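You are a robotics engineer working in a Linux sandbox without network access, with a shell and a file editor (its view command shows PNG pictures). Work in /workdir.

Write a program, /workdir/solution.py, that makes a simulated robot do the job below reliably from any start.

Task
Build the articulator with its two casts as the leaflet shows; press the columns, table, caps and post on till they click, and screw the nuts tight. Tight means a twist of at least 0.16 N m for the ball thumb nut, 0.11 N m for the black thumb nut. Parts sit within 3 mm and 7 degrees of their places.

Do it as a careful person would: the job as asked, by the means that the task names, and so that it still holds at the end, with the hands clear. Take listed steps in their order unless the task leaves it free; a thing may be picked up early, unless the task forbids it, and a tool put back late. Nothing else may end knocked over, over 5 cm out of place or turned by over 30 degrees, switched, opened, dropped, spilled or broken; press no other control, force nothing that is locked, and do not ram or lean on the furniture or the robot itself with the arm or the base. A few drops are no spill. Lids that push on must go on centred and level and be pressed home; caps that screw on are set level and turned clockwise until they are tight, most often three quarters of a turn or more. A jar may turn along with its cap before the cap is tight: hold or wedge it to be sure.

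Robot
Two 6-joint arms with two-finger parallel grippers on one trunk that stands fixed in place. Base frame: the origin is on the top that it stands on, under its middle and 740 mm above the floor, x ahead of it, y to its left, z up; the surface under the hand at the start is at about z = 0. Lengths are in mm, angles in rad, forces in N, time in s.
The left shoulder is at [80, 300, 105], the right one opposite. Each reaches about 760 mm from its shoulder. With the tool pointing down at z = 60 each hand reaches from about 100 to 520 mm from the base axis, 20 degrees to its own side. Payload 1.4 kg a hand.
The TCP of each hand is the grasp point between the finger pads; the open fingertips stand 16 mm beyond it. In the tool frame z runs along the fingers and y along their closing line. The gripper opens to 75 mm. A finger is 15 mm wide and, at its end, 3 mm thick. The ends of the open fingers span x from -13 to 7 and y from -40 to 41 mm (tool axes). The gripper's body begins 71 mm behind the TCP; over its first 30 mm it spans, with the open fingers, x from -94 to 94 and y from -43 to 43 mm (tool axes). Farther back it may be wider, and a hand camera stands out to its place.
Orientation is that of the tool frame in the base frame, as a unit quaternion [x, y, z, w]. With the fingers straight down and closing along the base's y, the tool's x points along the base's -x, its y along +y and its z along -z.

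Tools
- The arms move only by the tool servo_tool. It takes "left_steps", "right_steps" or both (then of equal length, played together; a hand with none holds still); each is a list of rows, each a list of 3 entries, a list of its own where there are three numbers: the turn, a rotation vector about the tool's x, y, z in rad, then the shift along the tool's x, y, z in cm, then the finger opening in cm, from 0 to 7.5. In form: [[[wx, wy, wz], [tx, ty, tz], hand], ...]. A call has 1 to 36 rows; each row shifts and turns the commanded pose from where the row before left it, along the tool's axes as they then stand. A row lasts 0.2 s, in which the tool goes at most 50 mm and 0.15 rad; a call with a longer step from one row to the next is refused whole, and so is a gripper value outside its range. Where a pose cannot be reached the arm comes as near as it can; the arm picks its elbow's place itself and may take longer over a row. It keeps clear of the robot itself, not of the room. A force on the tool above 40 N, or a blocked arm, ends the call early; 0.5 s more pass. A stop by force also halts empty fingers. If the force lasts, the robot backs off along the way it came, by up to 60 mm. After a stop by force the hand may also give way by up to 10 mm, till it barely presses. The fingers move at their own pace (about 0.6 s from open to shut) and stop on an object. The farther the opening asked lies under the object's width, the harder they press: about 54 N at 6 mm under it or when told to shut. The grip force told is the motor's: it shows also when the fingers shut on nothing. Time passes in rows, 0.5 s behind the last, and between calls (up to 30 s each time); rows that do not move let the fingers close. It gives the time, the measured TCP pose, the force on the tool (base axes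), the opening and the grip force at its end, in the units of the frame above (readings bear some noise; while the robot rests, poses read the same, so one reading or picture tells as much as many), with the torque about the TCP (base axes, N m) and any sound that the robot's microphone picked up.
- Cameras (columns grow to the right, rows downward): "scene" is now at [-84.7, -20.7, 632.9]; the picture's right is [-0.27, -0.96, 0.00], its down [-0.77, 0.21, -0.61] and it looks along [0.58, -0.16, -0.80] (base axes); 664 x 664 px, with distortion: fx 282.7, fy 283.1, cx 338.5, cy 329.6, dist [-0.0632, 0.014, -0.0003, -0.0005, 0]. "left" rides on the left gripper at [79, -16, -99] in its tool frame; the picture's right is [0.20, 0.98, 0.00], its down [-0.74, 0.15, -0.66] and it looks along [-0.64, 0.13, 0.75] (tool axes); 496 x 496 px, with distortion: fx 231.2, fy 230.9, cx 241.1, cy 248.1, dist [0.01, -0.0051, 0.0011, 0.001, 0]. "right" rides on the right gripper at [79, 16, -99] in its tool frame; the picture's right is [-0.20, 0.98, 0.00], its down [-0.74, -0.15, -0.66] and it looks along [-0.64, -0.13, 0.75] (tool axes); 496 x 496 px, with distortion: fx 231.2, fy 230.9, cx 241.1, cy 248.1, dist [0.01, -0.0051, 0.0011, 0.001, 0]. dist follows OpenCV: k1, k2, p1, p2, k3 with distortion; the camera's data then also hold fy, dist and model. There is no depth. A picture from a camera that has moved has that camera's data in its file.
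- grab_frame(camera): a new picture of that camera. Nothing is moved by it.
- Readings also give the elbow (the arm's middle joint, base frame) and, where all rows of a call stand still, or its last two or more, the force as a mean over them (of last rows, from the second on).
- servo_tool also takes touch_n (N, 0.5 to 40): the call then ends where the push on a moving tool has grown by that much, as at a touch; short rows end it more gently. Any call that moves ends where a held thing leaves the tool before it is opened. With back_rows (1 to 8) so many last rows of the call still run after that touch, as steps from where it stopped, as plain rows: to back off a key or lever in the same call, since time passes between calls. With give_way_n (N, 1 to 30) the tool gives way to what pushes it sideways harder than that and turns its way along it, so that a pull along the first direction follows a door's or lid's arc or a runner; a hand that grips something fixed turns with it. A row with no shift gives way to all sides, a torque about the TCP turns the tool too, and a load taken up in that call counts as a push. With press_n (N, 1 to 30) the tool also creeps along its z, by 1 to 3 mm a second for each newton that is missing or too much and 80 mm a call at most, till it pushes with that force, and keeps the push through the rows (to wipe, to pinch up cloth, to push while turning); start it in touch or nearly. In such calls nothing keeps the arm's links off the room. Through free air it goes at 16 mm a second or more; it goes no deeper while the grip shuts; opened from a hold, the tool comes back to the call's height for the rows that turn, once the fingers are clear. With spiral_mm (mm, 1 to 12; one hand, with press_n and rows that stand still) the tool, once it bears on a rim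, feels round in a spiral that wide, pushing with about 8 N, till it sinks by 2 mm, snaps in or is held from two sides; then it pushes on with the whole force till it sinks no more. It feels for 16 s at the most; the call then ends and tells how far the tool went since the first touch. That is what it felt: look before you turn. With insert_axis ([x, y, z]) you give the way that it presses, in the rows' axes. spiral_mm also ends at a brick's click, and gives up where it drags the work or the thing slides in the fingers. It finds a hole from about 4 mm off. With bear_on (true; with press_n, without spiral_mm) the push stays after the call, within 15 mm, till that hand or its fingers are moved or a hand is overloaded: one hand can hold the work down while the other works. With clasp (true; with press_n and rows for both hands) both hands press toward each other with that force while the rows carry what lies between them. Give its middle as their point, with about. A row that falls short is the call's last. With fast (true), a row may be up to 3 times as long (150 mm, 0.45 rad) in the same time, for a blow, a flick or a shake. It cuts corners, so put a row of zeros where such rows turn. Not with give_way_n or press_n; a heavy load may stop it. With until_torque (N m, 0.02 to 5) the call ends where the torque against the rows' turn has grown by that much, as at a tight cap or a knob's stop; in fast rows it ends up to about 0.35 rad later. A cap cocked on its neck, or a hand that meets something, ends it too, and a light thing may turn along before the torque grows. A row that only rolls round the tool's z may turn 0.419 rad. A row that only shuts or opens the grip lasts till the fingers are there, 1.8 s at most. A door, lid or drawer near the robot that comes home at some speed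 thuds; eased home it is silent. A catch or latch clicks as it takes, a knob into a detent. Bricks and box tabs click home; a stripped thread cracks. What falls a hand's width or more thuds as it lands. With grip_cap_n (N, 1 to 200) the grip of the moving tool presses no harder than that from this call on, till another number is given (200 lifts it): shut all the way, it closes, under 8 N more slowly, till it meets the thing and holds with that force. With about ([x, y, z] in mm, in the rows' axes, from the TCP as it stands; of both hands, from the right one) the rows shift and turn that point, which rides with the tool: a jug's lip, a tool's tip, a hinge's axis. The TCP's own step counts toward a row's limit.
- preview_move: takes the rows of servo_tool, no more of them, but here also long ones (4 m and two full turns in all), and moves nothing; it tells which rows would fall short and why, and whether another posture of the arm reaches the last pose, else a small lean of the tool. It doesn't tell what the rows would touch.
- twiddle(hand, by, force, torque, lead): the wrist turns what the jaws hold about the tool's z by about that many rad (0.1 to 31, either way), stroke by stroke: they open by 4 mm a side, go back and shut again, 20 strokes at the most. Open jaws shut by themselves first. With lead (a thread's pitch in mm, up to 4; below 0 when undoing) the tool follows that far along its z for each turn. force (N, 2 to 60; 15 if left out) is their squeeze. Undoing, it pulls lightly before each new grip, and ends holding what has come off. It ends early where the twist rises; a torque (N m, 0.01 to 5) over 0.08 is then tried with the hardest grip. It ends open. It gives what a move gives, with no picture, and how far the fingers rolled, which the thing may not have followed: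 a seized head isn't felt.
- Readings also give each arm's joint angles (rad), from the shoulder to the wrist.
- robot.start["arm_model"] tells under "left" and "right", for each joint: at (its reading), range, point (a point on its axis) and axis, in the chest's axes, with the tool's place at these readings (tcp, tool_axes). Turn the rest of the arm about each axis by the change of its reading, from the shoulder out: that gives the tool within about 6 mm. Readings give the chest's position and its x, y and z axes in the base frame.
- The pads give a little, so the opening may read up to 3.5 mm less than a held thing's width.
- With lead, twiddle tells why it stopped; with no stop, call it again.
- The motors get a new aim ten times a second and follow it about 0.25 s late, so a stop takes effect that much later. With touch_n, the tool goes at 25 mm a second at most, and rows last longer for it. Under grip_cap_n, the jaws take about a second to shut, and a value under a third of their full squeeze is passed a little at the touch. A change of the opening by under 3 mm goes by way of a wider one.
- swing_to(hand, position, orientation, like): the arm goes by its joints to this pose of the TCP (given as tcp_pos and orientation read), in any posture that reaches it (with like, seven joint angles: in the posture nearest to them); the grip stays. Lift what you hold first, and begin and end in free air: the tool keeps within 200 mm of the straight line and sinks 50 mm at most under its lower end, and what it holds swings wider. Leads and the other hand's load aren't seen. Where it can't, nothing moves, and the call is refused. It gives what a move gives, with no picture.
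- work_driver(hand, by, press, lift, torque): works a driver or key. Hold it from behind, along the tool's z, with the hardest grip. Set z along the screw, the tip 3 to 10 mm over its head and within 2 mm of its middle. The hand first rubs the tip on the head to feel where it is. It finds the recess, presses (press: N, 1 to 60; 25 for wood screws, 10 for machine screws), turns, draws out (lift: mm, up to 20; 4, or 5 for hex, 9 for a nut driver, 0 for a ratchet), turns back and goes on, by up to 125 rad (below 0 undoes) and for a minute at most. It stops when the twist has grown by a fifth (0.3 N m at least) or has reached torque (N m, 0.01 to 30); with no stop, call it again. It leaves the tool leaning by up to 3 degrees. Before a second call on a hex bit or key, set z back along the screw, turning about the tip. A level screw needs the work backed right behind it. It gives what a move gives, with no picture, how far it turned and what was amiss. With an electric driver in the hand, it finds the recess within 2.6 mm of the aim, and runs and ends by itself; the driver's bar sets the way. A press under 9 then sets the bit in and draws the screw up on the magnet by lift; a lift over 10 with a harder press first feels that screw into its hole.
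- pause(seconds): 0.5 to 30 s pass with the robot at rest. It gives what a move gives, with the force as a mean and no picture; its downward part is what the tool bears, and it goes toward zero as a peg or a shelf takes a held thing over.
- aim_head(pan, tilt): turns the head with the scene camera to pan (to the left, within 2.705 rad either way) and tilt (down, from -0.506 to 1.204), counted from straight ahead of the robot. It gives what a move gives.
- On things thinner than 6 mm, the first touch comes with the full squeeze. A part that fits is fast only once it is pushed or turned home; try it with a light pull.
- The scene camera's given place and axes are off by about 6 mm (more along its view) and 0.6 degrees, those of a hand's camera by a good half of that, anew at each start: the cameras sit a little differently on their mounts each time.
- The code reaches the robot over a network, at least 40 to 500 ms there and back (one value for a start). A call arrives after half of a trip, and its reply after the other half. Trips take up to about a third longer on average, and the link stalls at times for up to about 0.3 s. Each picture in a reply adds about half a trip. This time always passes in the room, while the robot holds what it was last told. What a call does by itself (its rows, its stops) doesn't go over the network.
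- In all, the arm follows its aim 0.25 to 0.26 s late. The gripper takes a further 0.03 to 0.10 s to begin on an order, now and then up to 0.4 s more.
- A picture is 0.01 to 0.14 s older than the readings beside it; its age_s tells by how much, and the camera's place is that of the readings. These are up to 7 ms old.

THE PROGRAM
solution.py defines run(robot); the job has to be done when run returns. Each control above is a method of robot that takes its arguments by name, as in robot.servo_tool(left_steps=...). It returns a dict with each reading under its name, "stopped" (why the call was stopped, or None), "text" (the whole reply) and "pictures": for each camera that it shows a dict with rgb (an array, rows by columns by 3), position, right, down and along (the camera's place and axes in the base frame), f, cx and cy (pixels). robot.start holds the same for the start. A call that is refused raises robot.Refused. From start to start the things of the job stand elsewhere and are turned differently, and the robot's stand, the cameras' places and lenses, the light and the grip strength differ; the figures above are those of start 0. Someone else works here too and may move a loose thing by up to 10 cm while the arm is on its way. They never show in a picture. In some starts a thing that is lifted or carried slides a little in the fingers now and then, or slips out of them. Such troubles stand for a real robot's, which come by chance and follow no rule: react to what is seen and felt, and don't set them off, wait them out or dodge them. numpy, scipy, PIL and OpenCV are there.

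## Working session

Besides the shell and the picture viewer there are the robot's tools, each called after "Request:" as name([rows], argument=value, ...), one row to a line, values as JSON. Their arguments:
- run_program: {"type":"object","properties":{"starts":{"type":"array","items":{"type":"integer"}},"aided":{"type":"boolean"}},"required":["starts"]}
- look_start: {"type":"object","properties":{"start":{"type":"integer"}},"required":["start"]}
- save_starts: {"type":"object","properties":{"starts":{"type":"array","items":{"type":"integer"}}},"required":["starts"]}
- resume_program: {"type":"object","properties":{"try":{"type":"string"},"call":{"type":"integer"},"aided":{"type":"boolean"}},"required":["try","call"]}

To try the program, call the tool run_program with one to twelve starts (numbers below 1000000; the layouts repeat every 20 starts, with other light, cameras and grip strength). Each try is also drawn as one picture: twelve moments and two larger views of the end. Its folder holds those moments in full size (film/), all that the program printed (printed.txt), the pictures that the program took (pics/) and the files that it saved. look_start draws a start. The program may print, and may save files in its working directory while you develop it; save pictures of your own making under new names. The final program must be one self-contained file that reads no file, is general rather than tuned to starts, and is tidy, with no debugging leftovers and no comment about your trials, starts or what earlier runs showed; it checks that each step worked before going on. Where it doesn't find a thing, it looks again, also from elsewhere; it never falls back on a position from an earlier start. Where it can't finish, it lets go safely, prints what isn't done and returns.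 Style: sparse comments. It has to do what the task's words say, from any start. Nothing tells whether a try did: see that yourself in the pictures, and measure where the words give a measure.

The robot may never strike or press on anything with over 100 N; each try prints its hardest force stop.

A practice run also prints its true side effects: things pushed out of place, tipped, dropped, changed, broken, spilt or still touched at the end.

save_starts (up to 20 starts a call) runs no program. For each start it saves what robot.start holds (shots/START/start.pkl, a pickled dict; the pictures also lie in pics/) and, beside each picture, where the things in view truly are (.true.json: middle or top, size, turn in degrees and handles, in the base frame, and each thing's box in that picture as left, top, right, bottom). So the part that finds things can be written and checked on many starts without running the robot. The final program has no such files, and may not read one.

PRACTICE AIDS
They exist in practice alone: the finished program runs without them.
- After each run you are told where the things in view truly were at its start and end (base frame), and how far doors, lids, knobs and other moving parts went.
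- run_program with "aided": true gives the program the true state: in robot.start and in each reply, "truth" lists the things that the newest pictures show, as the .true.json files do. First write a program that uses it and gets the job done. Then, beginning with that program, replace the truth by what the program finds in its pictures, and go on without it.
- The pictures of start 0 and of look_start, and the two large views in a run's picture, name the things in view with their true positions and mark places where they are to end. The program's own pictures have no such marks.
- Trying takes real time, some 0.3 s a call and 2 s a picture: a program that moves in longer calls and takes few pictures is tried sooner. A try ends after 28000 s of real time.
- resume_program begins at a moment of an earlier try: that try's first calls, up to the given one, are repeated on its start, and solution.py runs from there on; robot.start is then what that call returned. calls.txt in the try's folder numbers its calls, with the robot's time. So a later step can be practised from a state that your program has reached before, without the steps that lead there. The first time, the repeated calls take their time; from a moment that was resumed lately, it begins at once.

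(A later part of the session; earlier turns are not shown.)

```bash
cd /workdir; cat src/d_parts.py src/e_world.py
```

```text
# ---------------------------------------------------------------- the kit and the hands

PLATE = mirrored([(27.4, 22), (17.95, 31.9), (-7.95, 27.9), (-23.35, 14.95), (-27.35, 0)])
ARCH = mirrored([(21.8, 24.5), (-7.5, 13.7), (-12, 10.4), (-14.8, 6.2), (-16, 2)])
SIDES = (1, -1)


def ridge(shape, half_width, z0, z1, colour, rims):
    """Adds a band that follows the dental arch."""
    way = unit(np.diff(ARCH, axis=0))
    normal = np.c_[way[:, 1], -way[:, 0]]
    mitre = (normal[1:] + normal[:-1]) / (1 + (normal[1:] * normal[:-1]).sum(1))[:, None]
    out = np.r_[normal[:1], mitre, normal[-1:]] * half_width
    line = {(side, z): np.c_[ARCH + side * out, np.full(len(ARCH), z)] for side in SIDES for z in (z0, z1)}
    for i in range(len(way)):
        shape.hull(np.concatenate([points[i:i + 2] for points in line.values()]), colour)
    for (side, z), points in line.items() if rims else ():
        shape.edges(points[:-1], points[1:], side * np.c_[normal, np.zeros(len(way))], UP * np.sign(z - (z0 + z1) / 2), True)
    return shape


def base_shape():
    shape = Shape().prism(rounded(-21.3, 21.3, -74.8, 74.8, 8.6), 0, 17.4, 'white')
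    shape.prism(mirrored([(-21.3, 45.7), (-79.7, 35.9), (-135.1, 20)]), 0, 17.4, 'white')
    for side, colour in zip(SIDES, ('red', 'blue')):
        shape.rod(14.5, 17, 17.5, colour, 0, 55 * side, rims=()).hole(14.5, [17.5], 0, 55 * side)
        shape.peg(4, 17.4, 31, 0, 55 * side)
    return shape.peg(3.6, 17.4, 25, -42).peg(2.6, 17.4, 25, -76).peg(3, 17.4, 26, -118)


def column_shape(colour):
    return Shape().rod(9.35, 0, 66.7, colour).peg(3, 66.7, 86)


def bar_shape():
    shape = Shape().prism(rounded(-10.9, 10.9, -67.9, 67.9, 6), 0, 10, 'steel')
    for y in (-55, -28, 28, 55):
        shape.hole(3.6, [10], 0, y)
    return shape


def ball_nut_shape():
    ball = [(5 * np.cos(a), 27.5 + 5 * np.sin(a)) for a in np.linspace(-1, 1.45, 9)]
    shape = Shape().rod(11.65, 0, 12.7, 'brass').lathe([(5.4, 12.7), (2.9, 16)], 'steel', rims=(0,))
    return shape.rod(2.8, 16, 23.3, 'steel', rims=()).lathe(ball, 'steel', rims=())


def green_shape():
    shape = Shape().prism(PLATE, 0, 8.7, 'green').hole(4.2, [0, 8.7], 18).hole(3.2, [0, 8.7], -16)
    return shape.peg(3.1, 8.7, 15.8, 8, 16, 'green').peg(3.1, 8.7, 15.8, 8, -16, 'green')


def lower_shape():
    shape = Shape().prism(PLATE, 0, 14.4, 'white').prism(PLATE, 14.4, 27.2, 'sand', rims=(1,))
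    return ridge(shape.hole(3.5, [0], 8, 16).hole(3.5, [0], 8, -16), 4.5, 27.2, 40, 'sand', False)


def upper_shape():
    shape = Shape().prism(PLATE, 12.7, 25.1, 'sky').prism(PLATE, 25.1, 39.6, 'white', rims=(1,))
    shape.peg(3.1, 39.6, 47, 8, 16, 'white').peg(3.1, 39.6, 47, 8, -16, 'white')
    return ridge(shape, 4.5, 0, 12.7, 'sky', False)


def orange_shape():
    shape = Shape().prism(PLATE, 0, 8.7, 'orange').hole(3.5, [0, 8.7], 8, 16).hole(3.5, [0, 8.7], 8, -16)
    return shape.peg(3, 8.7, 16.7, 19).peg(2.5, 8.7, 27, -5.6, nose=1)


def frame_shape():
    shape = Shape().prism(mirrored([(13, 67.9), (-13, 67.9)]), 0, 10, 'steel')
    shape.prism(mirrored([(-13, 22), (-129.9, 11.9)]), 0, 10, 'steel')
    shape.rows = [rows[(abs(rows[:, 0] + 13) > .01) | (abs(rows[:, 1]) > 21.99)] for rows in shape.rows]
    for side in SIDES:
        shape.prism(rounded(-12.5, 12.5, 55 * side - 12.5, 55 * side + 12.5, 1.5), 10, 16.5, 'black')
        shape.peg(3, 16.5, 24.5, 0, 55 * side).hole(3.1, [0, 10], 0, 28 * side)
    return shape.peg(3, 10, 18).hole(4, [0, 10], -41).hole(4, [0, 10], -66).hole(4.6, [0, 10], -118)


def pin_shape(tip, shaft, length, head, colour):
    profile = [(6.15, length), (6.85, length + .7), (6.85, length + head - .7), (6.15, length + head)]
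    return Shape().lathe(profile, colour, rims=(3,)).lathe([(tip[0], 0), (shaft, tip[1]), (shaft, length)], 'steel', rims=())


def knob_shape(radius, height, colour, chamfer=.05):
    return Shape().lathe([(radius, 0), (radius, height - chamfer), (radius - chamfer, height)], colour, rims=(0, 2)).hole(3.3, [0])


# A grip is its middle (x, y), the heights that the pads may cover, the closing direction (None: any) and the width.
Grip = namedtuple('Grip', 'x y low high way width')
# A part sits at seat on another, meets it depth mm earlier, and looks the same in so many turns (0: round).
Part = namedtuple('Part', 'shape on seat depth joint turns grips')


def round_part(shape, on, seat, depth, joint, low, high, width):
    return Part(shape.done(), on, seat, depth, joint, 0, [Grip(0, 0, low, high, None, width)])


def plate_part(shape, on, seat, depth, low, high):
    return Part(shape.done(), on, seat, depth, 'rest', 1, [
        Grip(2, 3.7, low, high, .84, 61.2), Grip(2, -3.7, low, high, -.84, 61.2),
        Grip(0, 0, low, high, 0, 55), Grip(16.5, 0, low, high, np.pi / 2, 63.8)])


PARTS = {
    'red column': round_part(column_shape('red'), 'base', (0, 55, 18.3), 13, 'click', 40, 66, 18.8),
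    'blue column': round_part(column_shape('blue'), 'base', (0, -55, 18.3), 13, 'click', 40, 66, 18.8),
    'cross bar': Part(bar_shape().done(), 'base', (0, 0, 85.8), 18.3, 'rest', 2, [Grip(0, 0, 1.8, 10, 0, 22)]),
    'left ball nut': round_part(ball_nut_shape(), 'red column', (0, 0, 77.7), 8.3, 'screw', 4, 12.5, 23.3),
    'right ball nut': round_part(ball_nut_shape(), 'blue column', (0, 0, 77.7), 8.3, 'screw', 4, 12.5, 23.3),
    'green plate': plate_part(green_shape(), 'base', (-60, 0, 18), 7.5, 1.8, 8.7),
    'incisal table': round_part(knob_shape(15.9, 11.8, 'black', 1), 'base', (-118, 0, 18), 8.5, 'click', 3.5, 11, 32),
    'lower cast': plate_part(lower_shape(), 'green plate', (0, 0, 8.8), 7.2, 17, 27),
    'wax bite': Part(ridge(Shape(), 7.85, 0, 11, 'pink', True).done(), 'lower cast', (-1.5, 0, 36), 4, 'rest', 1,
                     [Grip(8, 19.4 * side, 2, 11, 1.924 * side, 15.8) for side in SIDES]),
    'upper cast': plate_part(upper_shape(), 'lower cast', (0, 0, 43), 4, 22, 39),
    'orange plate': plate_part(orange_shape(), 'upper cast', (0, 0, 39.7), 7.4, 1.8, 8.7),
    'upper frame': Part(frame_shape().done(), 'base', (0, 0, 118), 18, 'rest', 1, [Grip(-36, 0, 2, 10, np.pi / 2, 41)]),
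    'black nut': round_part(knob_shape(14.6, 13.7, 'black', .75), 'orange plate', (-5.8, 0, 18.7), 8.3, 'screw', 4, 13, 29.3),
    'post': round_part(knob_shape(7.47, 32.9, 'white'), 'upper frame', (0, 0, 10), 8, 'click', 14, 32, 15),
    'left teal cap': round_part(knob_shape(11.05, 11.9, 'teal', .65), 'upper frame', (0, 55, 16.5), 8, 'click', 3.5, 11, 22.3),
    'right teal cap': round_part(knob_shape(11.05, 11.9, 'teal', .65), 'upper frame', (0, -55, 16.5), 8, 'click', 3.5, 11, 22.3),
    'incisal pin': round_part(pin_shape((1.5, 6), 3.8, 104, 18, 'steel').peg(2.9, 122, 130), 'upper frame', (-118, 0, -88.4), 98.4, 'pin', 105, 122, 13.8),
    'left lock pin': round_part(pin_shape((1.2, 3), 2.4, 41, 16, 'yellow'), 'upper frame', (0, 28, -31), 41, 'pin', 44, 57, 13.8),
    'right lock pin': round_part(pin_shape((1.2, 3), 2.4, 41, 16, 'yellow'), 'upper frame', (0, -28, -31), 41, 'pin', 44, 57, 13.8),
    'red cap': round_part(knob_shape(8.87, 11.9, 'red'), 'incisal pin', (0, 0, 122), 8, 'click', 3.5, 11, 17.8),
}
BOARD = Shape(5).prism(rounded(-149.6, 149.6, -349.6, 349.6, 12), -8, 0, 'board').done()
SHAPES = {'board': BOARD, 'base': base_shape().done(), 'rack': Shape().prism(rounded(-12, 12, -55, 55, 3.3), 0, 34, 'wood').done(),
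          **{name: part.shape for name, part in PARTS.items()}}
TURNS = {'board': 2, 'base': 1, 'rack': 2, **{name: part.turns for name, part in PARTS.items()}}
PINS = [name for name, part in PARTS.items() if part.joint == 'pin']
PLAIN = ['incisal table', 'black nut', 'post', 'left teal cap', 'right teal cap', 'red cap']
RACK_HOLES = (-40, 0, 40)
THREAD = 6.6
TIGHT = {'left ball nut': .16, 'right ball nut': .16, 'black nut': .11}
COVERS = {'left ball nut': 'cross bar', 'lower cast': 'green plate', 'wax bite': 'lower cast', 'upper cast': 'wax bite',
          'orange plate': 'upper cast', 'upper frame': 'orange plate', 'black nut': 'upper frame', 'red cap': 'incisal pin'}


@lru_cache(None)
def rests(name):
    """The poses in which a thing can lie on level ground, upright first."""
    ups, found = SHAPES[name].footings, [] if name in PINS else [UP]
    if TURNS[name] == 0:
        ups = np.c_[np.hypot(ups[:, 0], ups[:, 1]), 0 * ups[:, 0], ups[:, 2]]
    for up in ups[np.argsort(-ups[:, 2])]:
        if all(up @ other < .99 for other in found) and (up[2] > -.9 or name != 'cross bar'):
            found.append(up)
    return [SHAPES[name].lying(toward(up, UP)) for up in found]


FINGER = ((16.3, -4.7, 2.6), (2.9, -17, 4.9), (-11.6, -27, 7.4), (-49.4, -54, 23.3), (-60, -64, 26))


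@lru_cache(None)
def hand_shape(hand, gap):
    """The gripper with its camera in the tool frame; the edges are the fingers' outlines."""
    shape, eye = Shape(), np.array([79., -16. if hand == 'left' else 16., -99.])
    for side in SIDES:
        slices = [box(back, 6.2, side * gap / 2, side * (gap / 2 + thick), z, z) for z, back, thick in FINGER]
        for near, far, pad in zip(slices, slices[1:], (0, 1.5, 2.5, 4)):
            shape.hull(np.r_[near, far], pad=pad)
        outline = np.array([(-26, 0, -10.1), (-17, 0, 2.9), (-4.7, 0, 16.3), (5, 0, 16.3), (6, 2.6, 16.3),
                            (6.35, 7.4, -11.65), (6.2, 23.3, -49.4)]) * (1, side, 1) + (0, side * gap / 2, 0)
        i = np.array([0, 1, 3, 4, 5])
        shape.edges(outline[i], outline[i + 1], unit(eye), unit(eye), True)
    shape.hull(box(-88, 7, -gap / 2 - 26, gap / 2 + 26, -72, -59), pad=4).hull(box(-94, 8, -43, 43, -101, -59), pad=4)
    shape.hull(box(-80, -6, -37, 37, -215, -101), pad=8)
    shape.hull(np.r_[box(-17, 17, -18, 18, -22, 14) + eye, box(-6, -6, -12, 12, -150, -110)], pad=8)
    return shape.done()


# ---------------------------------------------------------------- the filter

def spread(shift, lift, tip, twist):
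    """Standard deviations of a pose step: sideways, up, tipping and about the upright."""
    return np.array([shift, shift, lift, tip, tip, twist], float)


class Node:
    """A pose in the frame of a parent, with six error states from index on."""

    def __init__(self, name, index, shape=None):
        self.name, self.shape, self.states = name, shape, slice(index, index + 6)
        self.parent, self.local, self.known = None, np.eye(4), False


class World:
    """Where the things, hands and cameras truly are, with one covariance over all of it."""
    PLAY = np.array([.002, .002, .0025, .003, .003, .003])

    def __init__(self, start, shapes):
        names = list(shapes) + ['scene'] + [hand + end for hand in HANDS for end in (' camera', ' foot')]
        self.nodes = {name: Node(name, 6 * i, shapes.get(name)) for i, name in enumerate(names)}
        self.errors = {hand: slice(6 * len(names) + 18 * i, 6 * len(names) + 18 * i + 18) for i, hand in enumerate(HANDS)}
        self.size = 6 * len(names) + 36
        self.cover = np.zeros((self.size, self.size))
        self.chains = {hand: Chain(start['arm_model'][hand], np.array(start['chest position'])) for hand in HANDS}
        self.joint_errors = {hand: np.zeros((3, 6)) for hand in HANDS}
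        self.q, self.read, self.gap, self.mounts, self.located = {}, {}, {}, {}, {}
        self.tried = {hand: [] for hand in HANDS}
        self.sense(start)
        for hand in HANDS:
            self.joint_errors[hand][1, 3] = .005
            self.loosen(hand + ' foot', (8, 4, 3, .008, .014, 0), self.chains[hand].point[1])
            sigma = np.r_[.012, .018, .02, .038, .03, .04, 0, .0007, .0015, .006, .005, 0, self.PLAY]
            self.cover[self.errors[hand], self.errors[hand]] = np.diag(sigma ** 2)
            self.mounts[hand] = inv(self.read[hand]) @ Picture(start['pictures'][hand]).told
            self.put(hand + ' camera', hand, self.mounts[hand], (3.2, 2.2, 3.4, .005, .005, .005))

    def sense(self, reply):
        for hand in HANDS:
            self.q.setdefault(hand, np.array(reply[hand + '_joint angles'])[Chain.JOINTS])
            T = pose(reply[hand + '_tcp_pos'], Rotation.from_quat(reply[hand + '_orientation']).as_matrix())
            self.follow(hand, T, np.array(reply[hand + '_joint angles'])[Chain.JOINTS])
            self.gap[hand] = reply[hand + '_finger_gap']

    def follow(self, hand, T, q):
        """Takes in a read pose. What the joints err beyond offset and sag fades as they travel."""
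        exact = self.chains[hand].solve(T, q)
        q = exact if exact is not None and abs(exact - q).max() < .1 else q
        travel = abs(q - self.q[hand])
        keep = np.exp(-travel / .4 - travel.max() / .6 - .05 * (travel.max() > .002))
        play = np.arange(self.errors[hand].stop - 6, self.errors[hand].stop)
        self.joint_errors[hand] = self.joint_errors[hand] * [np.ones(6), np.ones(6), keep]
        self.cover[play] *= keep[:, None]
        self.cover[:, play] *= keep
        self.cover[play, play] += self.PLAY ** 2 * (1 - keep ** 2)
        self.read[hand], self.q[hand], self.located = T, q, {}

    def joints(self, hand, T, near=None):
        """The joint readings at which the hand truly has the pose T; None out of reach."""
        q = self.chains[hand].solve(inv(self.nodes[hand + ' foot'].local) @ T, near)
        return None if q is None else q - self.slack(hand, q - self.joint_errors[hand][0])

    def room(self, hand, q):
        """How far the joints are from their ends, both as read and in truth."""
        return -1. if q is None else self.chains[hand].room(np.array([q, q + self.joint_errors[hand][0]]))

    def tool(self, hand, q):
        """The true pose of the hand at the joint readings q, and its joints' places."""
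        foot = self.nodes[hand + ' foot'].local
        T, _, joints = self.chains[hand].forward(q + self.slack(hand, q))
        return foot @ T, carry(foot, joints)

    def slack(self, hand, q):
        """How far the joints truly stand from the readings q."""
        offset, sag, play = self.joint_errors[hand]
        return offset + sag * self.chains[hand].weight(q) + play * np.exp(-abs(q - self.q[hand]).max() / .4)

    def at(self, name):
        return self.locate(name)[0]

    def locate(self, name):
        """The pose in the base frame and its Jacobian over the states."""
        if name not in self.located:
            self.located[name] = self.work_out(name)
        return self.located[name]

    def work_out(self, name):
        J = np.zeros((6, self.size))
        if name is None:
            return np.eye(4), J
        if name in HANDS:
            q, chain = self.q[name], self.chains[name]
            T, Jq, _ = chain.forward(q + self.slack(name, q))
            foot, J = self.locate(name + ' foot')
            J = lever(foot[:3, :3] @ T[:3, 3]) @ J
            J[:, self.errors[name]] = turned(foot) @ np.c_[Jq, Jq * chain.weight(q), Jq]
            return foot @ T, J
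        node = self.nodes[name]
        parent, J = self.locate(node.parent)
        T = parent @ node.local
        J = lever(T[:3, 3] - parent[:3, 3]) @ J
        J[:, node.states] = turned(parent)
        return T, J

    def relative(self, name, parent):
        (T, J), (P, Jp) = self.locate(name), self.locate(parent)
        return inv(P) @ T, turned(P).T @ (J - lever(T[:3, 3] - P[:3, 3]) @ Jp)

    def doubt(self, name, parent):
        J = self.relative(name, parent)[1]
        return np.sqrt(np.maximum(((J @ self.cover) * J).sum(1), 0))

    def put(self, name, parent, local, sigma):
        node = self.nodes[name]
        node.parent, node.local, node.known, self.located = parent, local, True, {}
        self.cover[node.states] = self.cover[:, node.states] = 0
        self.loosen(name, sigma)

    def forget(self, name):
        """Marks a thing as missing; it keeps its last place as a hint."""
        self.attach(name, 'board')
        self.nodes[name].known = False

    def sink(self, name, depth):
        self.nodes[name].local, self.located = raised(self.nodes[name].local, -depth), {}

    def flip(self, name):
        node = self.nodes[name]
        A = lever(node.local[:3, :3] @ node.shape.reversal[:3, 3])
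        node.local, self.located = node.local @ node.shape.reversal, {}
        self.cover[node.states] = A @ self.cover[node.states]
        self.cover[:, node.states] = self.cover[:, node.states] @ A.T

    def swap(self, one, other):
        a, b, order = self.nodes[one], self.nodes[other], np.arange(self.size)
        (a.parent, a.local, a.known), (b.parent, b.local, b.known) = (b.parent, b.local, b.known), (a.parent, a.local, a.known)
        order[np.r_[a.states, b.states]] = np.r_[b.states, a.states]
        self.cover, self.located = self.cover[np.ix_(order, order)], {}

    def loosen(self, name, sigma, about=(0, 0, 0), axes=np.eye(3)):
        node = self.nodes[name]
        A = lever(-node.local[:3, :3] @ np.asarray(about, float)) @ turned(axes)
        self.cover[node.states, node.states] += A @ np.diag(np.square(sigma)) @ A.T

    def loosen_alone(self, name, sigma):
        """Loosens a thing without what lies on it."""
        children = [n for n, node in self.nodes.items() if node.parent == name]
        for child in children:
            self.attach(child, None)
        self.loosen(name, sigma)
        for child in children:
            self.attach(child, name)

    def attach(self, name, parent):
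        node = self.nodes[name]
        node.local, J = self.relative(name, parent)
        node.parent, self.located = parent, {}
        self.cover[node.states] = J @ self.cover
        self.cover[:, node.states] = self.cover @ J.T

    def expect(self, name, parent, local, sigma, about=(0, 0, 0)):
        """Takes in that name lies about there in the parent's frame."""
        now, J = self.relative(name, parent)
        A = lever(now[:3, :3] @ about)
        J = A @ J
        gain = self.cover @ J.T @ np.linalg.inv(J @ self.cover @ J.T + np.diag(np.square(sigma)))
        self.apply(gain @ A @ between(now, local))
        self.cover = self.cover - gain @ J @ self.cover

    def apply(self, step):
        self.located = {}
        for node in self.nodes.values():
            node.local = nudge(node.local, step[node.states])
        for hand in HANDS:
            self.joint_errors[hand] = self.joint_errors[hand] + step[self.errors[hand]].reshape(3, 6)

    def save(self):
        return [(n.parent, n.local, n.known) for n in self.nodes.values()], dict(self.joint_errors), self.cover.copy()

    def restore(self, saved):
        for node, state in zip(self.nodes.values(), saved[0]):
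            node.parent, node.local, node.known = state
        self.joint_errors, self.cover, self.located = dict(saved[1]), saved[2].copy(), {}

    def things(self):
        return [name for name, node in self.nodes.items() if node.shape and self.known(name)]

    def known(self, name):
        return name not in self.nodes or (self.nodes[name].known and self.known(self.nodes[name].parent))

    def root(self, name):
        """The loose thing that name is a part of, or lies on."""
        parent = self.nodes[name].parent if name in self.nodes else None
        return self.root(parent) if parent in SHAPES and parent != 'board' else name

    def family(self, name):
        return [name] + [kin for n, node in self.nodes.items() if node.parent == name and node.known and node.shape for kin in self.family(n)]

    def shape(self, name):
        return hand_shape(name, round(self.gap[name])) if name in HANDS else self.nodes[name].shape

    def rods(self, hand, q=None):
        """The arm's links, each as two ends and a radius."""
        p = self.tool(hand, self.q[hand] if q is None else q)[1]
        return [(p[0] - 60 * UP, p[1], 50), (p[1], p[2], 45), (p[2], p[3], 45), (p[3], p[5], 42)]

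    def limbs(self, hand):
        shape, ball = Shape(8), unit(np.r_[box(-1, 1, -1, 1, -1, 1), np.eye(3), -np.eye(3)])
        for a, b, radius in self.rods(hand):
            shape.hull(np.r_[a + (radius + 12) * ball, b + (radius + 12) * ball])
        return shape.done()
```

```bash
cd /workdir; cat src/f_view.py src/g_hunt.py
```

```text
# ---------------------------------------------------------------- fitting pictures

Edges = namedtuple('Edges', 'pixel normal length move outward')
Match = namedtuple('Match', 'edge length tint share')


def weighted(matches):
    matches = list(matches)
    return sum(m.edge * m.length for m in matches) / max(sum(m.length for m in matches), 1)


def matched(match):
    return match is not None and match.edge > (.62 if match.tint > .3 else .8)


def telling(match):
    """Whether enough of a thing should show to say that it is not there."""
    return match is not None and match.share > .45 and match.length > 45


class View:
    """Fits the things to one picture and so corrects the world."""

    def __init__(self, world, camera, data):
        self.world, self.picture, self.hand = world, Picture(data), camera if camera in HANDS else None
        self.camera, self.matches = camera + ' camera' if self.hand else camera, {}
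        if self.hand:
            world.follow(camera, self.picture.told @ inv(world.mounts[camera]), world.q[camera])
        elif not world.known(camera):
            world.put(camera, None, self.picture.told, (4, 4, 4, .006, .006, .006))
        self.arms = [(world.limbs(hand), np.eye(4), 5) for hand in HANDS if hand != camera]
        self.balance()

    def balance(self):
        """Sets the picture's colours right by the board."""
        if self.world.known('board'):
            points = carry(self.world.at('board'), BOARD.skin[0][BOARD.skin[1][:, 2] > .9][::4])
            points = points[self.clear(points)]
            if len(points) > 12:
                self.picture.balance(BOARD_COLOUR / np.median(self.picture.sample(self.pixels(points)), axis=0))

    def pixels(self, points):
        return self.picture.project(carry(inv(self.world.at(self.camera)), points))

    def clear(self, points, without=None):
        """Which of the points the camera sees."""
        world, C = self.world, self.world.at(self.camera)
        local = carry(inv(C), points)
        seen = (local[:, 2] > 25) & (np.hypot(local[:, 0], local[:, 1]) < 1.75 * local[:, 2])
        seen &= self.picture.inside(self.picture.project(local))
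        blockers = [(world.shape(n), world.at(n), -.25) for n in world.things() if n not in ('board', without)]
        blockers += [(world.shape(h), world.at(h), 1.2 if h == self.hand else 8) for h in HANDS if h != without]
        for shape, T, margin in blockers + self.arms:
            i, back = np.flatnonzero(seen), inv(T)
            if len(i):
                seen[i] = ~shape.hides(carry(back, C[:3, 3]), carry(back, points[i]), margin)
        return seen

    def visible(self, names):
        """For each thing the edge samples and skin samples that should show, and their share of all."""
        world, eye, samples, points = self.world, self.world.at(self.camera)[:3, 3], [], [np.empty((0, 3))]
        for name in names:
            T, shape = world.at(name), world.shape(name)
            near = carry(inv(T), eye)
            skin = np.flatnonzero((unit(near - shape.skin[0]) * shape.skin[1]).sum(1) > .35)
            samples += [shape.showing(near), skin[:0] if name in HANDS + ('board',) else skin[::len(skin) // 120 + 1]]
            points += [carry(T, shape.point[samples[-2]]), carry(T, shape.skin[0][samples[-1]])]
        seen = self.clear(np.concatenate(points), self.hand if self.hand in names else None)
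        seen = np.split(seen, np.cumsum([len(i) for i in samples]))
        return {name: (samples[2 * k][seen[2 * k]], samples[2 * k + 1][seen[2 * k + 1]], seen[2 * k].mean())
                for k, name in enumerate(names) if seen[2 * k].sum() >= 12}

    def motion(self, T, local):
        """Pixels of a thing's points, and how they move with a step of its pose T (camera axes)."""
        points = carry(T, local)
        pixel = self.picture.project(points)
        slope = (self.picture.project(points[:, None] + .1 * np.eye(3)) - pixel[:, None]).transpose(0, 2, 1) * 10
        return pixel, np.concatenate([slope, cross((points - T[:3, 3])[:, None], slope)], 2)

    def edges(self, shape, T, index):
        pixel, move = self.motion(T, shape.point[index])
        along, outward = (np.einsum('nij,nj->ni', move[:, :, :3], v @ T[:3, :3].T)
                          for v in (shape.step[index], unit(shape.n1[index] + shape.n2[index])))
        normal = unit(along[:, ::-1] * (1, -1))
        return Edges(pixel, normal, np.minimum(np.linalg.norm(along, axis=1), 4), move, (outward * normal).sum(1))

    def search(self, shown, cover, chance):
        """A beam search along the directions in which the things' place in the picture is least sure.
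        Returns the step of the states and what stays of their covariance, or None where they are sure."""
        world, lines, skins = self.world, [], []
        values, vectors = np.linalg.eigh(cover)
        root = vectors * np.sqrt(np.maximum(values, 0))
        for name, (index, skin, _) in shown.items():
            (T, J), shape = world.relative(name, self.camera), world.shape(name)
            edges, (spots, shift) = self.edges(shape, T, index), self.motion(T, shape.skin[0][skin])
            lines.append((edges.pixel, edges.normal, edges.length, edges.move @ (J @ root)))
            skins.append((spots, shape.skin[2][skin], shift @ (J @ root)))
        lines, skins = ([np.concatenate(c) for c in zip(*rows)] for rows in (lines, skins))
        pixel, normal, length, move = (c[np.random.default_rng(0).permutation(len(c))[:300]] for c in lines)
        spots, colours, shift = (c[np.random.default_rng(0).permutation(len(c))[:120]] for c in skins)
        across = np.einsum('ni,nik->nk', normal, move) * np.sqrt(length / length.sum())[:, None]
        sizes, ways = (part[:7] for part in np.linalg.svd(across, full_matrices=False)[1:])
        if sizes[0] < .9:
            return None
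        move, shift = ((m @ ways.T).reshape(-1, len(ways)).T.astype(np.float32) for m in (move, shift))
        best, width = np.zeros((1, len(ways))), np.full(len(ways), 1.1)
        for blur, keep in ((6, 200), (6, 200), (3, 150), (3, 100), (1.5, 40), (1.5, 10), (1.5, 1)):
            if sizes[0] > 1.2 * blur or blur < 2:
                count = int(np.clip(np.prod(np.maximum(3 * sizes / blur, 1)) * 6, 300, 3500))
                trials = np.r_[best, best[chance.integers(len(best), size=count)] + chance.normal(size=(count, len(ways))) * width]
                score = self.picture.edge_score(pixel + (trials @ move).reshape(len(trials), -1, 2), normal, length / length.mean(), blur)
                score += .4 * self.picture.tint_score(spots + (trials @ shift).reshape(len(trials), -1, 2), colours)
                best = trials[np.argsort(.003 * (trials ** 2).sum(1) - score)[:keep]]
                width = np.minimum(.45 * blur / np.maximum(sizes, 1e-6), .5)
        left = np.minimum((.1 * sizes[0] + .5) / np.maximum(sizes, 1e-6), 1)
        taken = root @ (ways * np.sqrt(1 - left ** 2)[:, None]).T
        return root @ (best[0] @ ways), cover - taken @ taken.T

    def measure(self, name, shown, reach):
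        """What a thing's edges tell of its pose in the camera's frame: information and pull."""
        (T, J), shape, (index, skin, share) = self.world.relative(name, self.camera), self.world.shape(name), shown
        edges = self.edges(shape, T, index)
        offset, strength, contrast = self.picture.find_edges(edges.pixel, edges.normal, reach)
        offset = offset + .2 * np.tanh(2 * contrast)
        A = np.c_[np.einsum('ni,nij->nj', edges.normal, edges.move), np.tanh(2 * contrast), edges.outward]
        weight = edges.length * 1.2 * strength ** 2 / (strength ** 2 + 100) / (1 + (offset / (reach / 3.5)) ** 2) ** 2
        H, pull = A.T @ (A * weight[:, None]), A.T @ (weight * offset)
        biases = H[:6, 6:] @ np.linalg.inv(H[6:, 6:] + np.diag([1 / .15 ** 2, 1 / .12 ** 2]))
        H, pull = H[:6, :6] - biases @ H[6:, :6], pull[:6] - biases @ pull[6:]
        grain = .25 * norm(carry(T, shape.middle)) / self.picture.focal[0]
        flaws = np.linalg.inv(np.eye(6) + H * np.square(np.r_[[grain] * 3, [.001 + .5 * grain / shape.radius] * 3]))
        length = edges.length.sum() + 1e-6
        tint = self.picture.tint_score(self.picture.project(carry(T, shape.skin[0][skin])), shape.skin[2][skin])
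        match = Match(edges.length @ ((abs(offset) < 1) & (strength > 3)) / length, length, tint if len(skin) else 1., share)
        return J, flaws @ H, flaws @ pull, match

    def fit(self, names, boldness=1.5, seed=0):
        """Updates the world with these things' edges, and returns how well each matched."""
        world, total, chance = self.world, np.zeros(self.world.size), np.random.default_rng(seed)
        rough, shown = world.cover * boldness, self.visible(names)
        for _ in range(2):
            found = self.search(shown, rough, chance) if shown else None
            if found is None:
                break
            step, rough = found
            world.apply(step)
            total += step
            shown = self.visible(names)
        if not shown:
            return {}
        for reach in (3.5, 3, 2.3, 2):
            found = {name: self.measure(name, samples, reach) for name, samples in shown.items()}
            J = np.concatenate([f[0] for f in found.values()])
            HJ = np.concatenate([f[1] @ f[0] for f in found.values()])
            pull = np.concatenate([f[2] for f in found.values()])
            reachable = world.cover @ J.T
            gain = np.linalg.solve((np.eye(len(J)) + HJ @ reachable).T, reachable.T).T
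            step = gain @ (pull + HJ @ total) - total
            world.apply(step)
            total += step
        cover = world.cover - gain @ HJ @ world.cover
        world.cover = (cover + cover.T) / 2
        return {name: f[3] for name, f in found.items()}

    def quality(self, matches):
        """How well the picture matched, leaving out one loose thing that may have been moved."""
        roots = {name: self.world.root(name) for name in matches}
        rests = [[m for name, m in matches.items() if roots[name] != root] for root in set(roots.values()) - {'board'}]
        return max([weighted(matches.values())] + [weighted(rest) - .08 for rest in rests if sum(m.length for m in rest) > 400])

    def best_fit(self, names, good=.78, least=.6, tries=(1.5, 3, 8)):
        """Fits more boldly till the match is good. A poor match leaves the world as it was."""
        before, best = self.world.save(), None
        for seed, boldness in enumerate(tries):
            self.world.restore(before)
            matches = self.fit(names, boldness, seed)
            if best is None or self.quality(matches) > best[0] + .02:
                best = self.quality(matches), matches, self.world.save()
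            if best[0] >= good or not matches:
                break
        self.world.restore(best[2] if best[0] >= least else before)
        return best[1]

    def face(self, name):
        """Takes a plain knob to be the other way up if the end that shows says so: only its foot has a hole."""
        shape, eye = SHAPES[name], self.world.relative(self.camera, name)[0][:3, 3]
        top, ring = eye[2] > shape.middle[2], circle(1, n=8)
        points = carry(self.world.at(name), np.c_[np.r_[1.3 * ring, 5.4 * ring], np.full(16, top * shape.high[2])])
        if name in PLAIN and abs(unit(eye - shape.middle)[2]) > .45 and self.clear(points, name).all():
            hole, rim = self.picture.sample(self.pixels(points)).reshape(2, 8, 3).sum(2)
            if (hole.mean() < .8 * np.median(rim)) == top:
                self.world.flip(name)

    def find_board(self):
        """Finds the place where a rectangle of the board's size covers most of its colour."""
        cell, best = 6, (0, None)
        grid = np.stack(np.meshgrid(np.arange(40, 660, cell), np.arange(-620, 620, cell), -BOARD.low[2], indexing='ij'), -1)[:, :, 0]
        points = grid.reshape(-1, 3)
        evidence = (self.picture.tint('board')[self.picture.cells(self.pixels(points))] - .25) * self.clear(points)
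        offsets = np.stack(np.meshgrid(*[np.arange(-64, 65) * cell] * 2, 0, indexing='ij'), -1)[:, :, 0]
        for yaw in np.arange(-np.pi / 2, np.pi / 2, .025):
            inside = (abs(carry(flat(yaw=-yaw), offsets))[..., :2] < BOARD.high[:2]).all(-1).astype(float)
            score = cv2.filter2D(evidence.reshape(grid.shape[:2]), -1, inside, borderType=cv2.BORDER_CONSTANT) / inside.sum()
            if score.max() > best[0]:
                best = score.max(), flat(*points[score.argmax()], yaw)
        if best[0] > .08:
            self.world.put('board', None, best[1], spread(50, .5, .002, .2))
            self.world.expect('board', self.camera, self.world.relative('board', self.camera)[0], (3, 3, 3, .01, .01, .01))
            self.balance()
        return best[0] > .08


# ---------------------------------------------------------------- finding missing things

GREYS = ('white', 'steel', 'black')
BACK = BOARD.high[0] + 45
WAYS = np.array([rot(UP * 2.4 * k) @ (np.sqrt(1 - z * z), 0, z) for k, z in enumerate(np.linspace(-.99, .99, 96))])
Guess = namedtuple('Guess', 'parent local sigma pivot handicap')
Finding = namedtuple('Finding', 'merit name match world')


def draw(weights, count):
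    """So many indices, spread evenly over the weights."""
    total = np.cumsum(weights)
    return np.searchsorted(total, (np.arange(count) + .5) / count * total[-1])


def ground(points):
    """The height of the board or of the table at these places in the board's frame."""
    return BOARD.low[2] * (abs(points[..., :2]) > BOARD.high[:2]).any(-1)


@lru_cache(None)
def aspect(shape, way):
    """What shows of a shape from one of WAYS, about its middle: both ends of 48 short edges, 32 points on its skin
    and 16 just outside its outline; the skin's colours; its size."""
    eye, around = shape.middle + 220 * WAYS[way], np.c_[circle(1, n=16), np.zeros(16)] @ toward(UP, WAYS[way]).T
    edge = shape.showing(eye)
    length = np.linalg.norm(cross(shape.step[edge], WAYS[way]), axis=1) * ~shape.hides(eye, shape.point[edge])
    facing = np.maximum(shape.skin[1] @ WAYS[way], 0) * ~shape.hides(eye, shape.skin[0])
    edge, skin = edge[draw(length, 48)], draw(facing, 32)
    halo = shape.corners[(shape.corners @ around.T).argmax(0)] + 3.5 * around
    points = np.r_[shape.point[edge], shape.point[edge] + unit(shape.step[edge]), shape.skin[0][skin], halo] - shape.middle
    return points.astype(np.float32), np.searchsorted(shape.colours, shape.skin[2][skin]), facing.sum()


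class Hunt:
    """Looks all over one picture for a thing, in what the known things leave unexplained. Works in the board's frame."""
    CELL = 4

    def __init__(self, view, name, chance):
        world, picture, self.shape = view.world, view.picture, SHAPES[name]
        self.view, self.world, self.name, self.chance = view, world, name, chance
        self.camera = world.relative(view.camera, 'board')[0]
        self.eye, cells = self.camera[:3, 3], np.arange(self.CELL / 2, picture.size, self.CELL)
        rays = cv2.undistortPoints((np.array(list(product(cells, cells)))[:, None, ::-1] - picture.centre) / picture.focal, np.eye(3), picture.dist)
        rays = np.insert(rays[:, 0], 2, 1, axis=1) @ self.camera[:3, :3].T
        self.rays = rays / np.maximum(-rays[:, 2:], .05)
        floor = self.eye + self.rays * self.eye[2]
        self.tops, bare = ground(floor), np.ones(len(floor))
        explained = np.where(self.spread_out(self.tops < 0), picture.tint('white'), picture.tint('board'))
        for other in world.things()[1:] + list(HANDS):
            shape, T = world.shape(other), world.relative(other, 'board')[0]
            free = shape.sight(carry(inv(T), self.eye), carry(inv(T), floor), 1.5)
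            bare[free < 1] = np.minimum(bare[free < 1], .25 * (other not in HANDS))
            self.tops[free < 1] = np.maximum(self.tops, self.eye[2] * (1 - free) - 1.5)[free < 1]
            where = np.flatnonzero(self.spread_out(free < 1))
            for colour in () if other in HANDS else shape.colours:
                explained[where] = np.maximum(explained[where], picture.tint(colour)[where])
        tints, bare = np.array([picture.tint(colour) for colour in self.shape.colours]), self.spread_out(bare)
        self.evidence = (tints * (1 - explained) * (bare > 0) - (1 - tints) * bare).astype(np.float32)
        self.main, self.behind = self.evidence[self.shape.colours.index(self.shape.colour)], self.spread_out(self.tops - 5)

    def spread_out(self, coarse):
        size = self.view.picture.size
        return cv2.resize(coarse.reshape(size // self.CELL, -1).astype(np.float32), (size, size), interpolation=cv2.INTER_NEAREST).ravel()

    def nearby(self, points):
        ahead = points[..., 0] * np.sign(self.world.at('board')[0, 0])
        return (ahead < BACK + 10) & (abs(points[..., :2]) < BOARD.high[:2] + 150).all(-1)

    def aspects(self, R, middle):
        ways, which = np.unique((((self.eye - middle)[:, None] @ R)[:, 0] @ WAYS.T).argmax(1), return_inverse=True)
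        return [np.array(column)[which] for column in zip(*[aspect(self.shape, way) for way in ways])]

    def cues(self, R, middle, blur):
        """For many poses, given as axes and middles: their edges, their colour, its spill round them, and their size."""
        picture, back = self.view.picture, inv(self.camera)
        points, colours, size = self.aspects(R, middle)
        pixels = picture.project(points @ (back[:3, :3] @ R).transpose(0, 2, 1).astype(np.float32) + carry(back, middle)[:, None].astype(np.float32))
        cells = picture.cells(pixels)
        shown = ((points @ R[:, 2, :, None])[..., 0] + middle[:, 2:] > self.behind[cells]) & picture.inside(pixels, 0)
        edge = picture.edge_score(pixels[:, :48], (pixels[:, 48:96] - pixels[:, :48])[..., ::-1] * (1, -1), shown[:, :48], blur)
        tint = (self.evidence[colours, cells[:, 96:128]] * shown[:, 96:128]).mean(1)
        return edge, tint, np.maximum(self.main[cells[:, 128:]], 0).mean(1), size

    def appraise(self, R, middle, blur):
        edge, tint, spill, size = self.cues(R, middle, blur)
        return (edge + .6 * (tint - spill)) * size ** .15

    def scatter(self, count, poses, free):
        """Random poses that cover a pixel of the thing's main colour."""
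        shape, chance, size = self.shape, self.chance, self.view.picture.size
        weight = np.maximum(cv2.resize(self.main.reshape(size, size), (size // self.CELL,) * 2, interpolation=cv2.INTER_AREA).ravel() + .15, 0) ** 3
        floor = self.eye + self.rays * (self.eye[2] - self.tops[:, None])
        hint = self.world.nodes[self.name]
        if hint.parent:
            weight *= .05 + np.exp(-np.square(floor - carry(hint.local, shape.middle))[:, :2].sum(1) / 130 ** 2)
        i = draw(weight * self.nearby(floor) + 1e-9, count)
        R = Rotation.from_rotvec(chance.uniform(0, 2 * np.pi, (count, 1)) * UP).as_matrix() @ np.array(poses)[chance.integers(len(poses), size=count), :3, :3]
        R = Rotation.from_rotvec(chance.normal(size=(count, 3)) * chance.choice((.1, .3, .8), (count, 1)) * free).as_matrix() @ R
        points, colours, _ = self.aspects(R, floor[i])
        pick = ((np.array(shape.colours)[colours] == shape.colour) + chance.random(colours.shape)).argmax(1)
        arm = (R @ points[np.arange(count), 96 + pick, :, None])[..., 0]
        height = arm[:, 2] - (R[:, 2] @ (shape.outermost - shape.middle).T).min(1)
        middle = self.eye + self.rays[i] * (self.eye[2] - height[:, None]) - arm
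        return R, middle - self.rays[i] * np.where(free & (chance.random(count) < .6), self.tops[i], ground(middle))[:, None]

    def guesses(self, poses, free):
        """The likeliest poses, found by many climbers. Unless free, they keep lying on the ground."""
        shape, chance, effort = self.shape, self.chance, 1 + 3 * free + (len(poses) > 1)
        starts = [self.scatter(4000, poses, free) for _ in range(effort)]
        R, middle, score = (np.concatenate(c) for c in zip(*[(*start, self.appraise(*start, 6)) for start in starts]))
        sigma = np.r_[5, 5, .05 * free, np.array([free, free, 1]) * min(7 / shape.radius, .3)]

        def best(count, cell):
            order = np.argsort(-score)
            axes = R[order][:, :, 2:] if TURNS[self.name] == 0 else abs(R[order]) if TURNS[self.name] == 2 else R[order]
            return order[np.sort(thinned(np.c_[middle[order], shape.radius * axes.reshape(len(R), -1)], cell))[:count]]

        for blur, count, reach in [(6, 60, 1), (6, 40, .7), (3, 25, .45), (3, 12, .3), (1.5, 6, .15)]:
            for _ in range(1 + free):
                keep, tries = best(count * effort, 12), 900 // count
                step = (chance.normal(size=(len(keep), tries, 6)) * sigma * reach * (np.arange(tries) > 0)[:, None]).reshape(-1, 6)
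                R, middle = np.repeat(R[keep], tries, axis=0), np.repeat(middle[keep], tries, axis=0)
                R, middle = Rotation.from_rotvec(step[:, 3:]).as_matrix() @ R, middle + step[:, :3] * (1, 1, 0) + step[:, 2:3] * (middle - self.eye)
                score = self.appraise(R, middle, blur)
                keep = score.reshape(-1, tries).argmax(1) + np.arange(len(keep)) * tries
                R, middle, score = R[keep], middle[keep], score[keep]
        return [pose(middle[k] - R[k] @ shape.middle, R[k]) for k in best(2 + effort, 20) if score[k] > .7 * score.max()]

    def candidates(self, anyhow):
        """What to try: the thing's own places, then all over the ground."""
        world, name, part, turn = self.world, self.name, PARTS.get(self.name), min(3 / self.shape.radius, .15)
        if part and world.nodes[name].parent and world.known(part.on):
            loose = min(part.depth / 3, 3)
            yield Guess(part.on, raised(pose(part.seat), loose), spread(1, loose, .03, .03), part.depth * UP, -.06)
        if name == 'base' and world.nodes[name].parent:
            yield Guess('board', world.nodes[name].local, spread(20, .05, .001, .15), self.shape.middle, 0)
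        taken = [world.nodes[pin].local[1, 3] for pin in PINS if world.nodes[pin].parent == 'rack']
        for y in RACK_HOLES if name in PINS and world.known('rack') else ():
            if all(abs(y - other) > 12 for other in taken):
                yield Guess('rack', flat(0, y), spread(.6, .2, .05, 0), 20 * UP, -.1)
        for poses, free in [(rests(name)[:1], False)] * (name not in PINS) + [(rests(name), False), (rests(name), True)] * anyhow:
            guesses = self.guesses(poses, free)
            for T in guesses + [T @ self.shape.reversal for T in guesses[:2] if anyhow and name not in PLAIN]:
                sigma = spread(3, 3, turn, turn) if free else spread(3, .05, .001, turn)
                yield Guess('board', T, sigma, self.shape.middle, .05 * free + .02 * (T[2, 2] < .7))

    def plausible(self):
        """Whether the thing could lie as it is put: near the board, inside nothing, not afloat, and standing out in the picture."""
        world, shape, T = self.world, self.shape, self.world.relative(self.name, 'board')[0]
        points = carry(T, shape.cloud)
        low = (points[:, 2] - ground(points)).min()
        gap = min([world.shape(other).distance(carry(world.relative('board', other)[0], points), 9)
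                   for other in world.things()[1:] if world.root(other) != world.root(self.name)], default=9)
        _, tint, spill, _ = self.cues(T[None, :3, :3], carry(T, shape.middle)[None], 3)
        borne = gap < 5 or low < 5 and (shape.footings @ T[2, :3]).max() > .97
        return (self.nearby(points.mean(0)) and low > -6 and gap > -4.5 and borne and spill[0] < .4
                and (tint[0] > .1 or shape.colour in GREYS[:2]))

    def findings(self, anyhow, lenient):
        """The candidates that match the picture once they are fitted to it. The world stays as it was."""
        world, name, before, found = self.world, self.name, self.world.save(), []
        for parent, local, sigma, pivot, handicap in list(self.candidates(anyhow)):
            world.put(name, parent, local, np.zeros(6))
            world.loosen(name, sigma, pivot)
            matches = self.view.fit(world.family(name))
            match, edge = matches.get(name), weighted(matches.values())
            needed = (.85 if self.shape.colour in GREYS[:2] and self.shape.radius < 80 else .74) - .08 * lenient + handicap
            if match and edge > needed and match.tint > (.25 if edge > .9 else .45) and match.share > .4 / len(matches) ** .5 and (parent != 'board' or self.plausible()):
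                self.view.face(name)
                found.append(Finding((edge - .6 - 2 * handicap + .15 * match.tint) * match.length, name, match, world.save()))
            world.restore(before)
        return found
```

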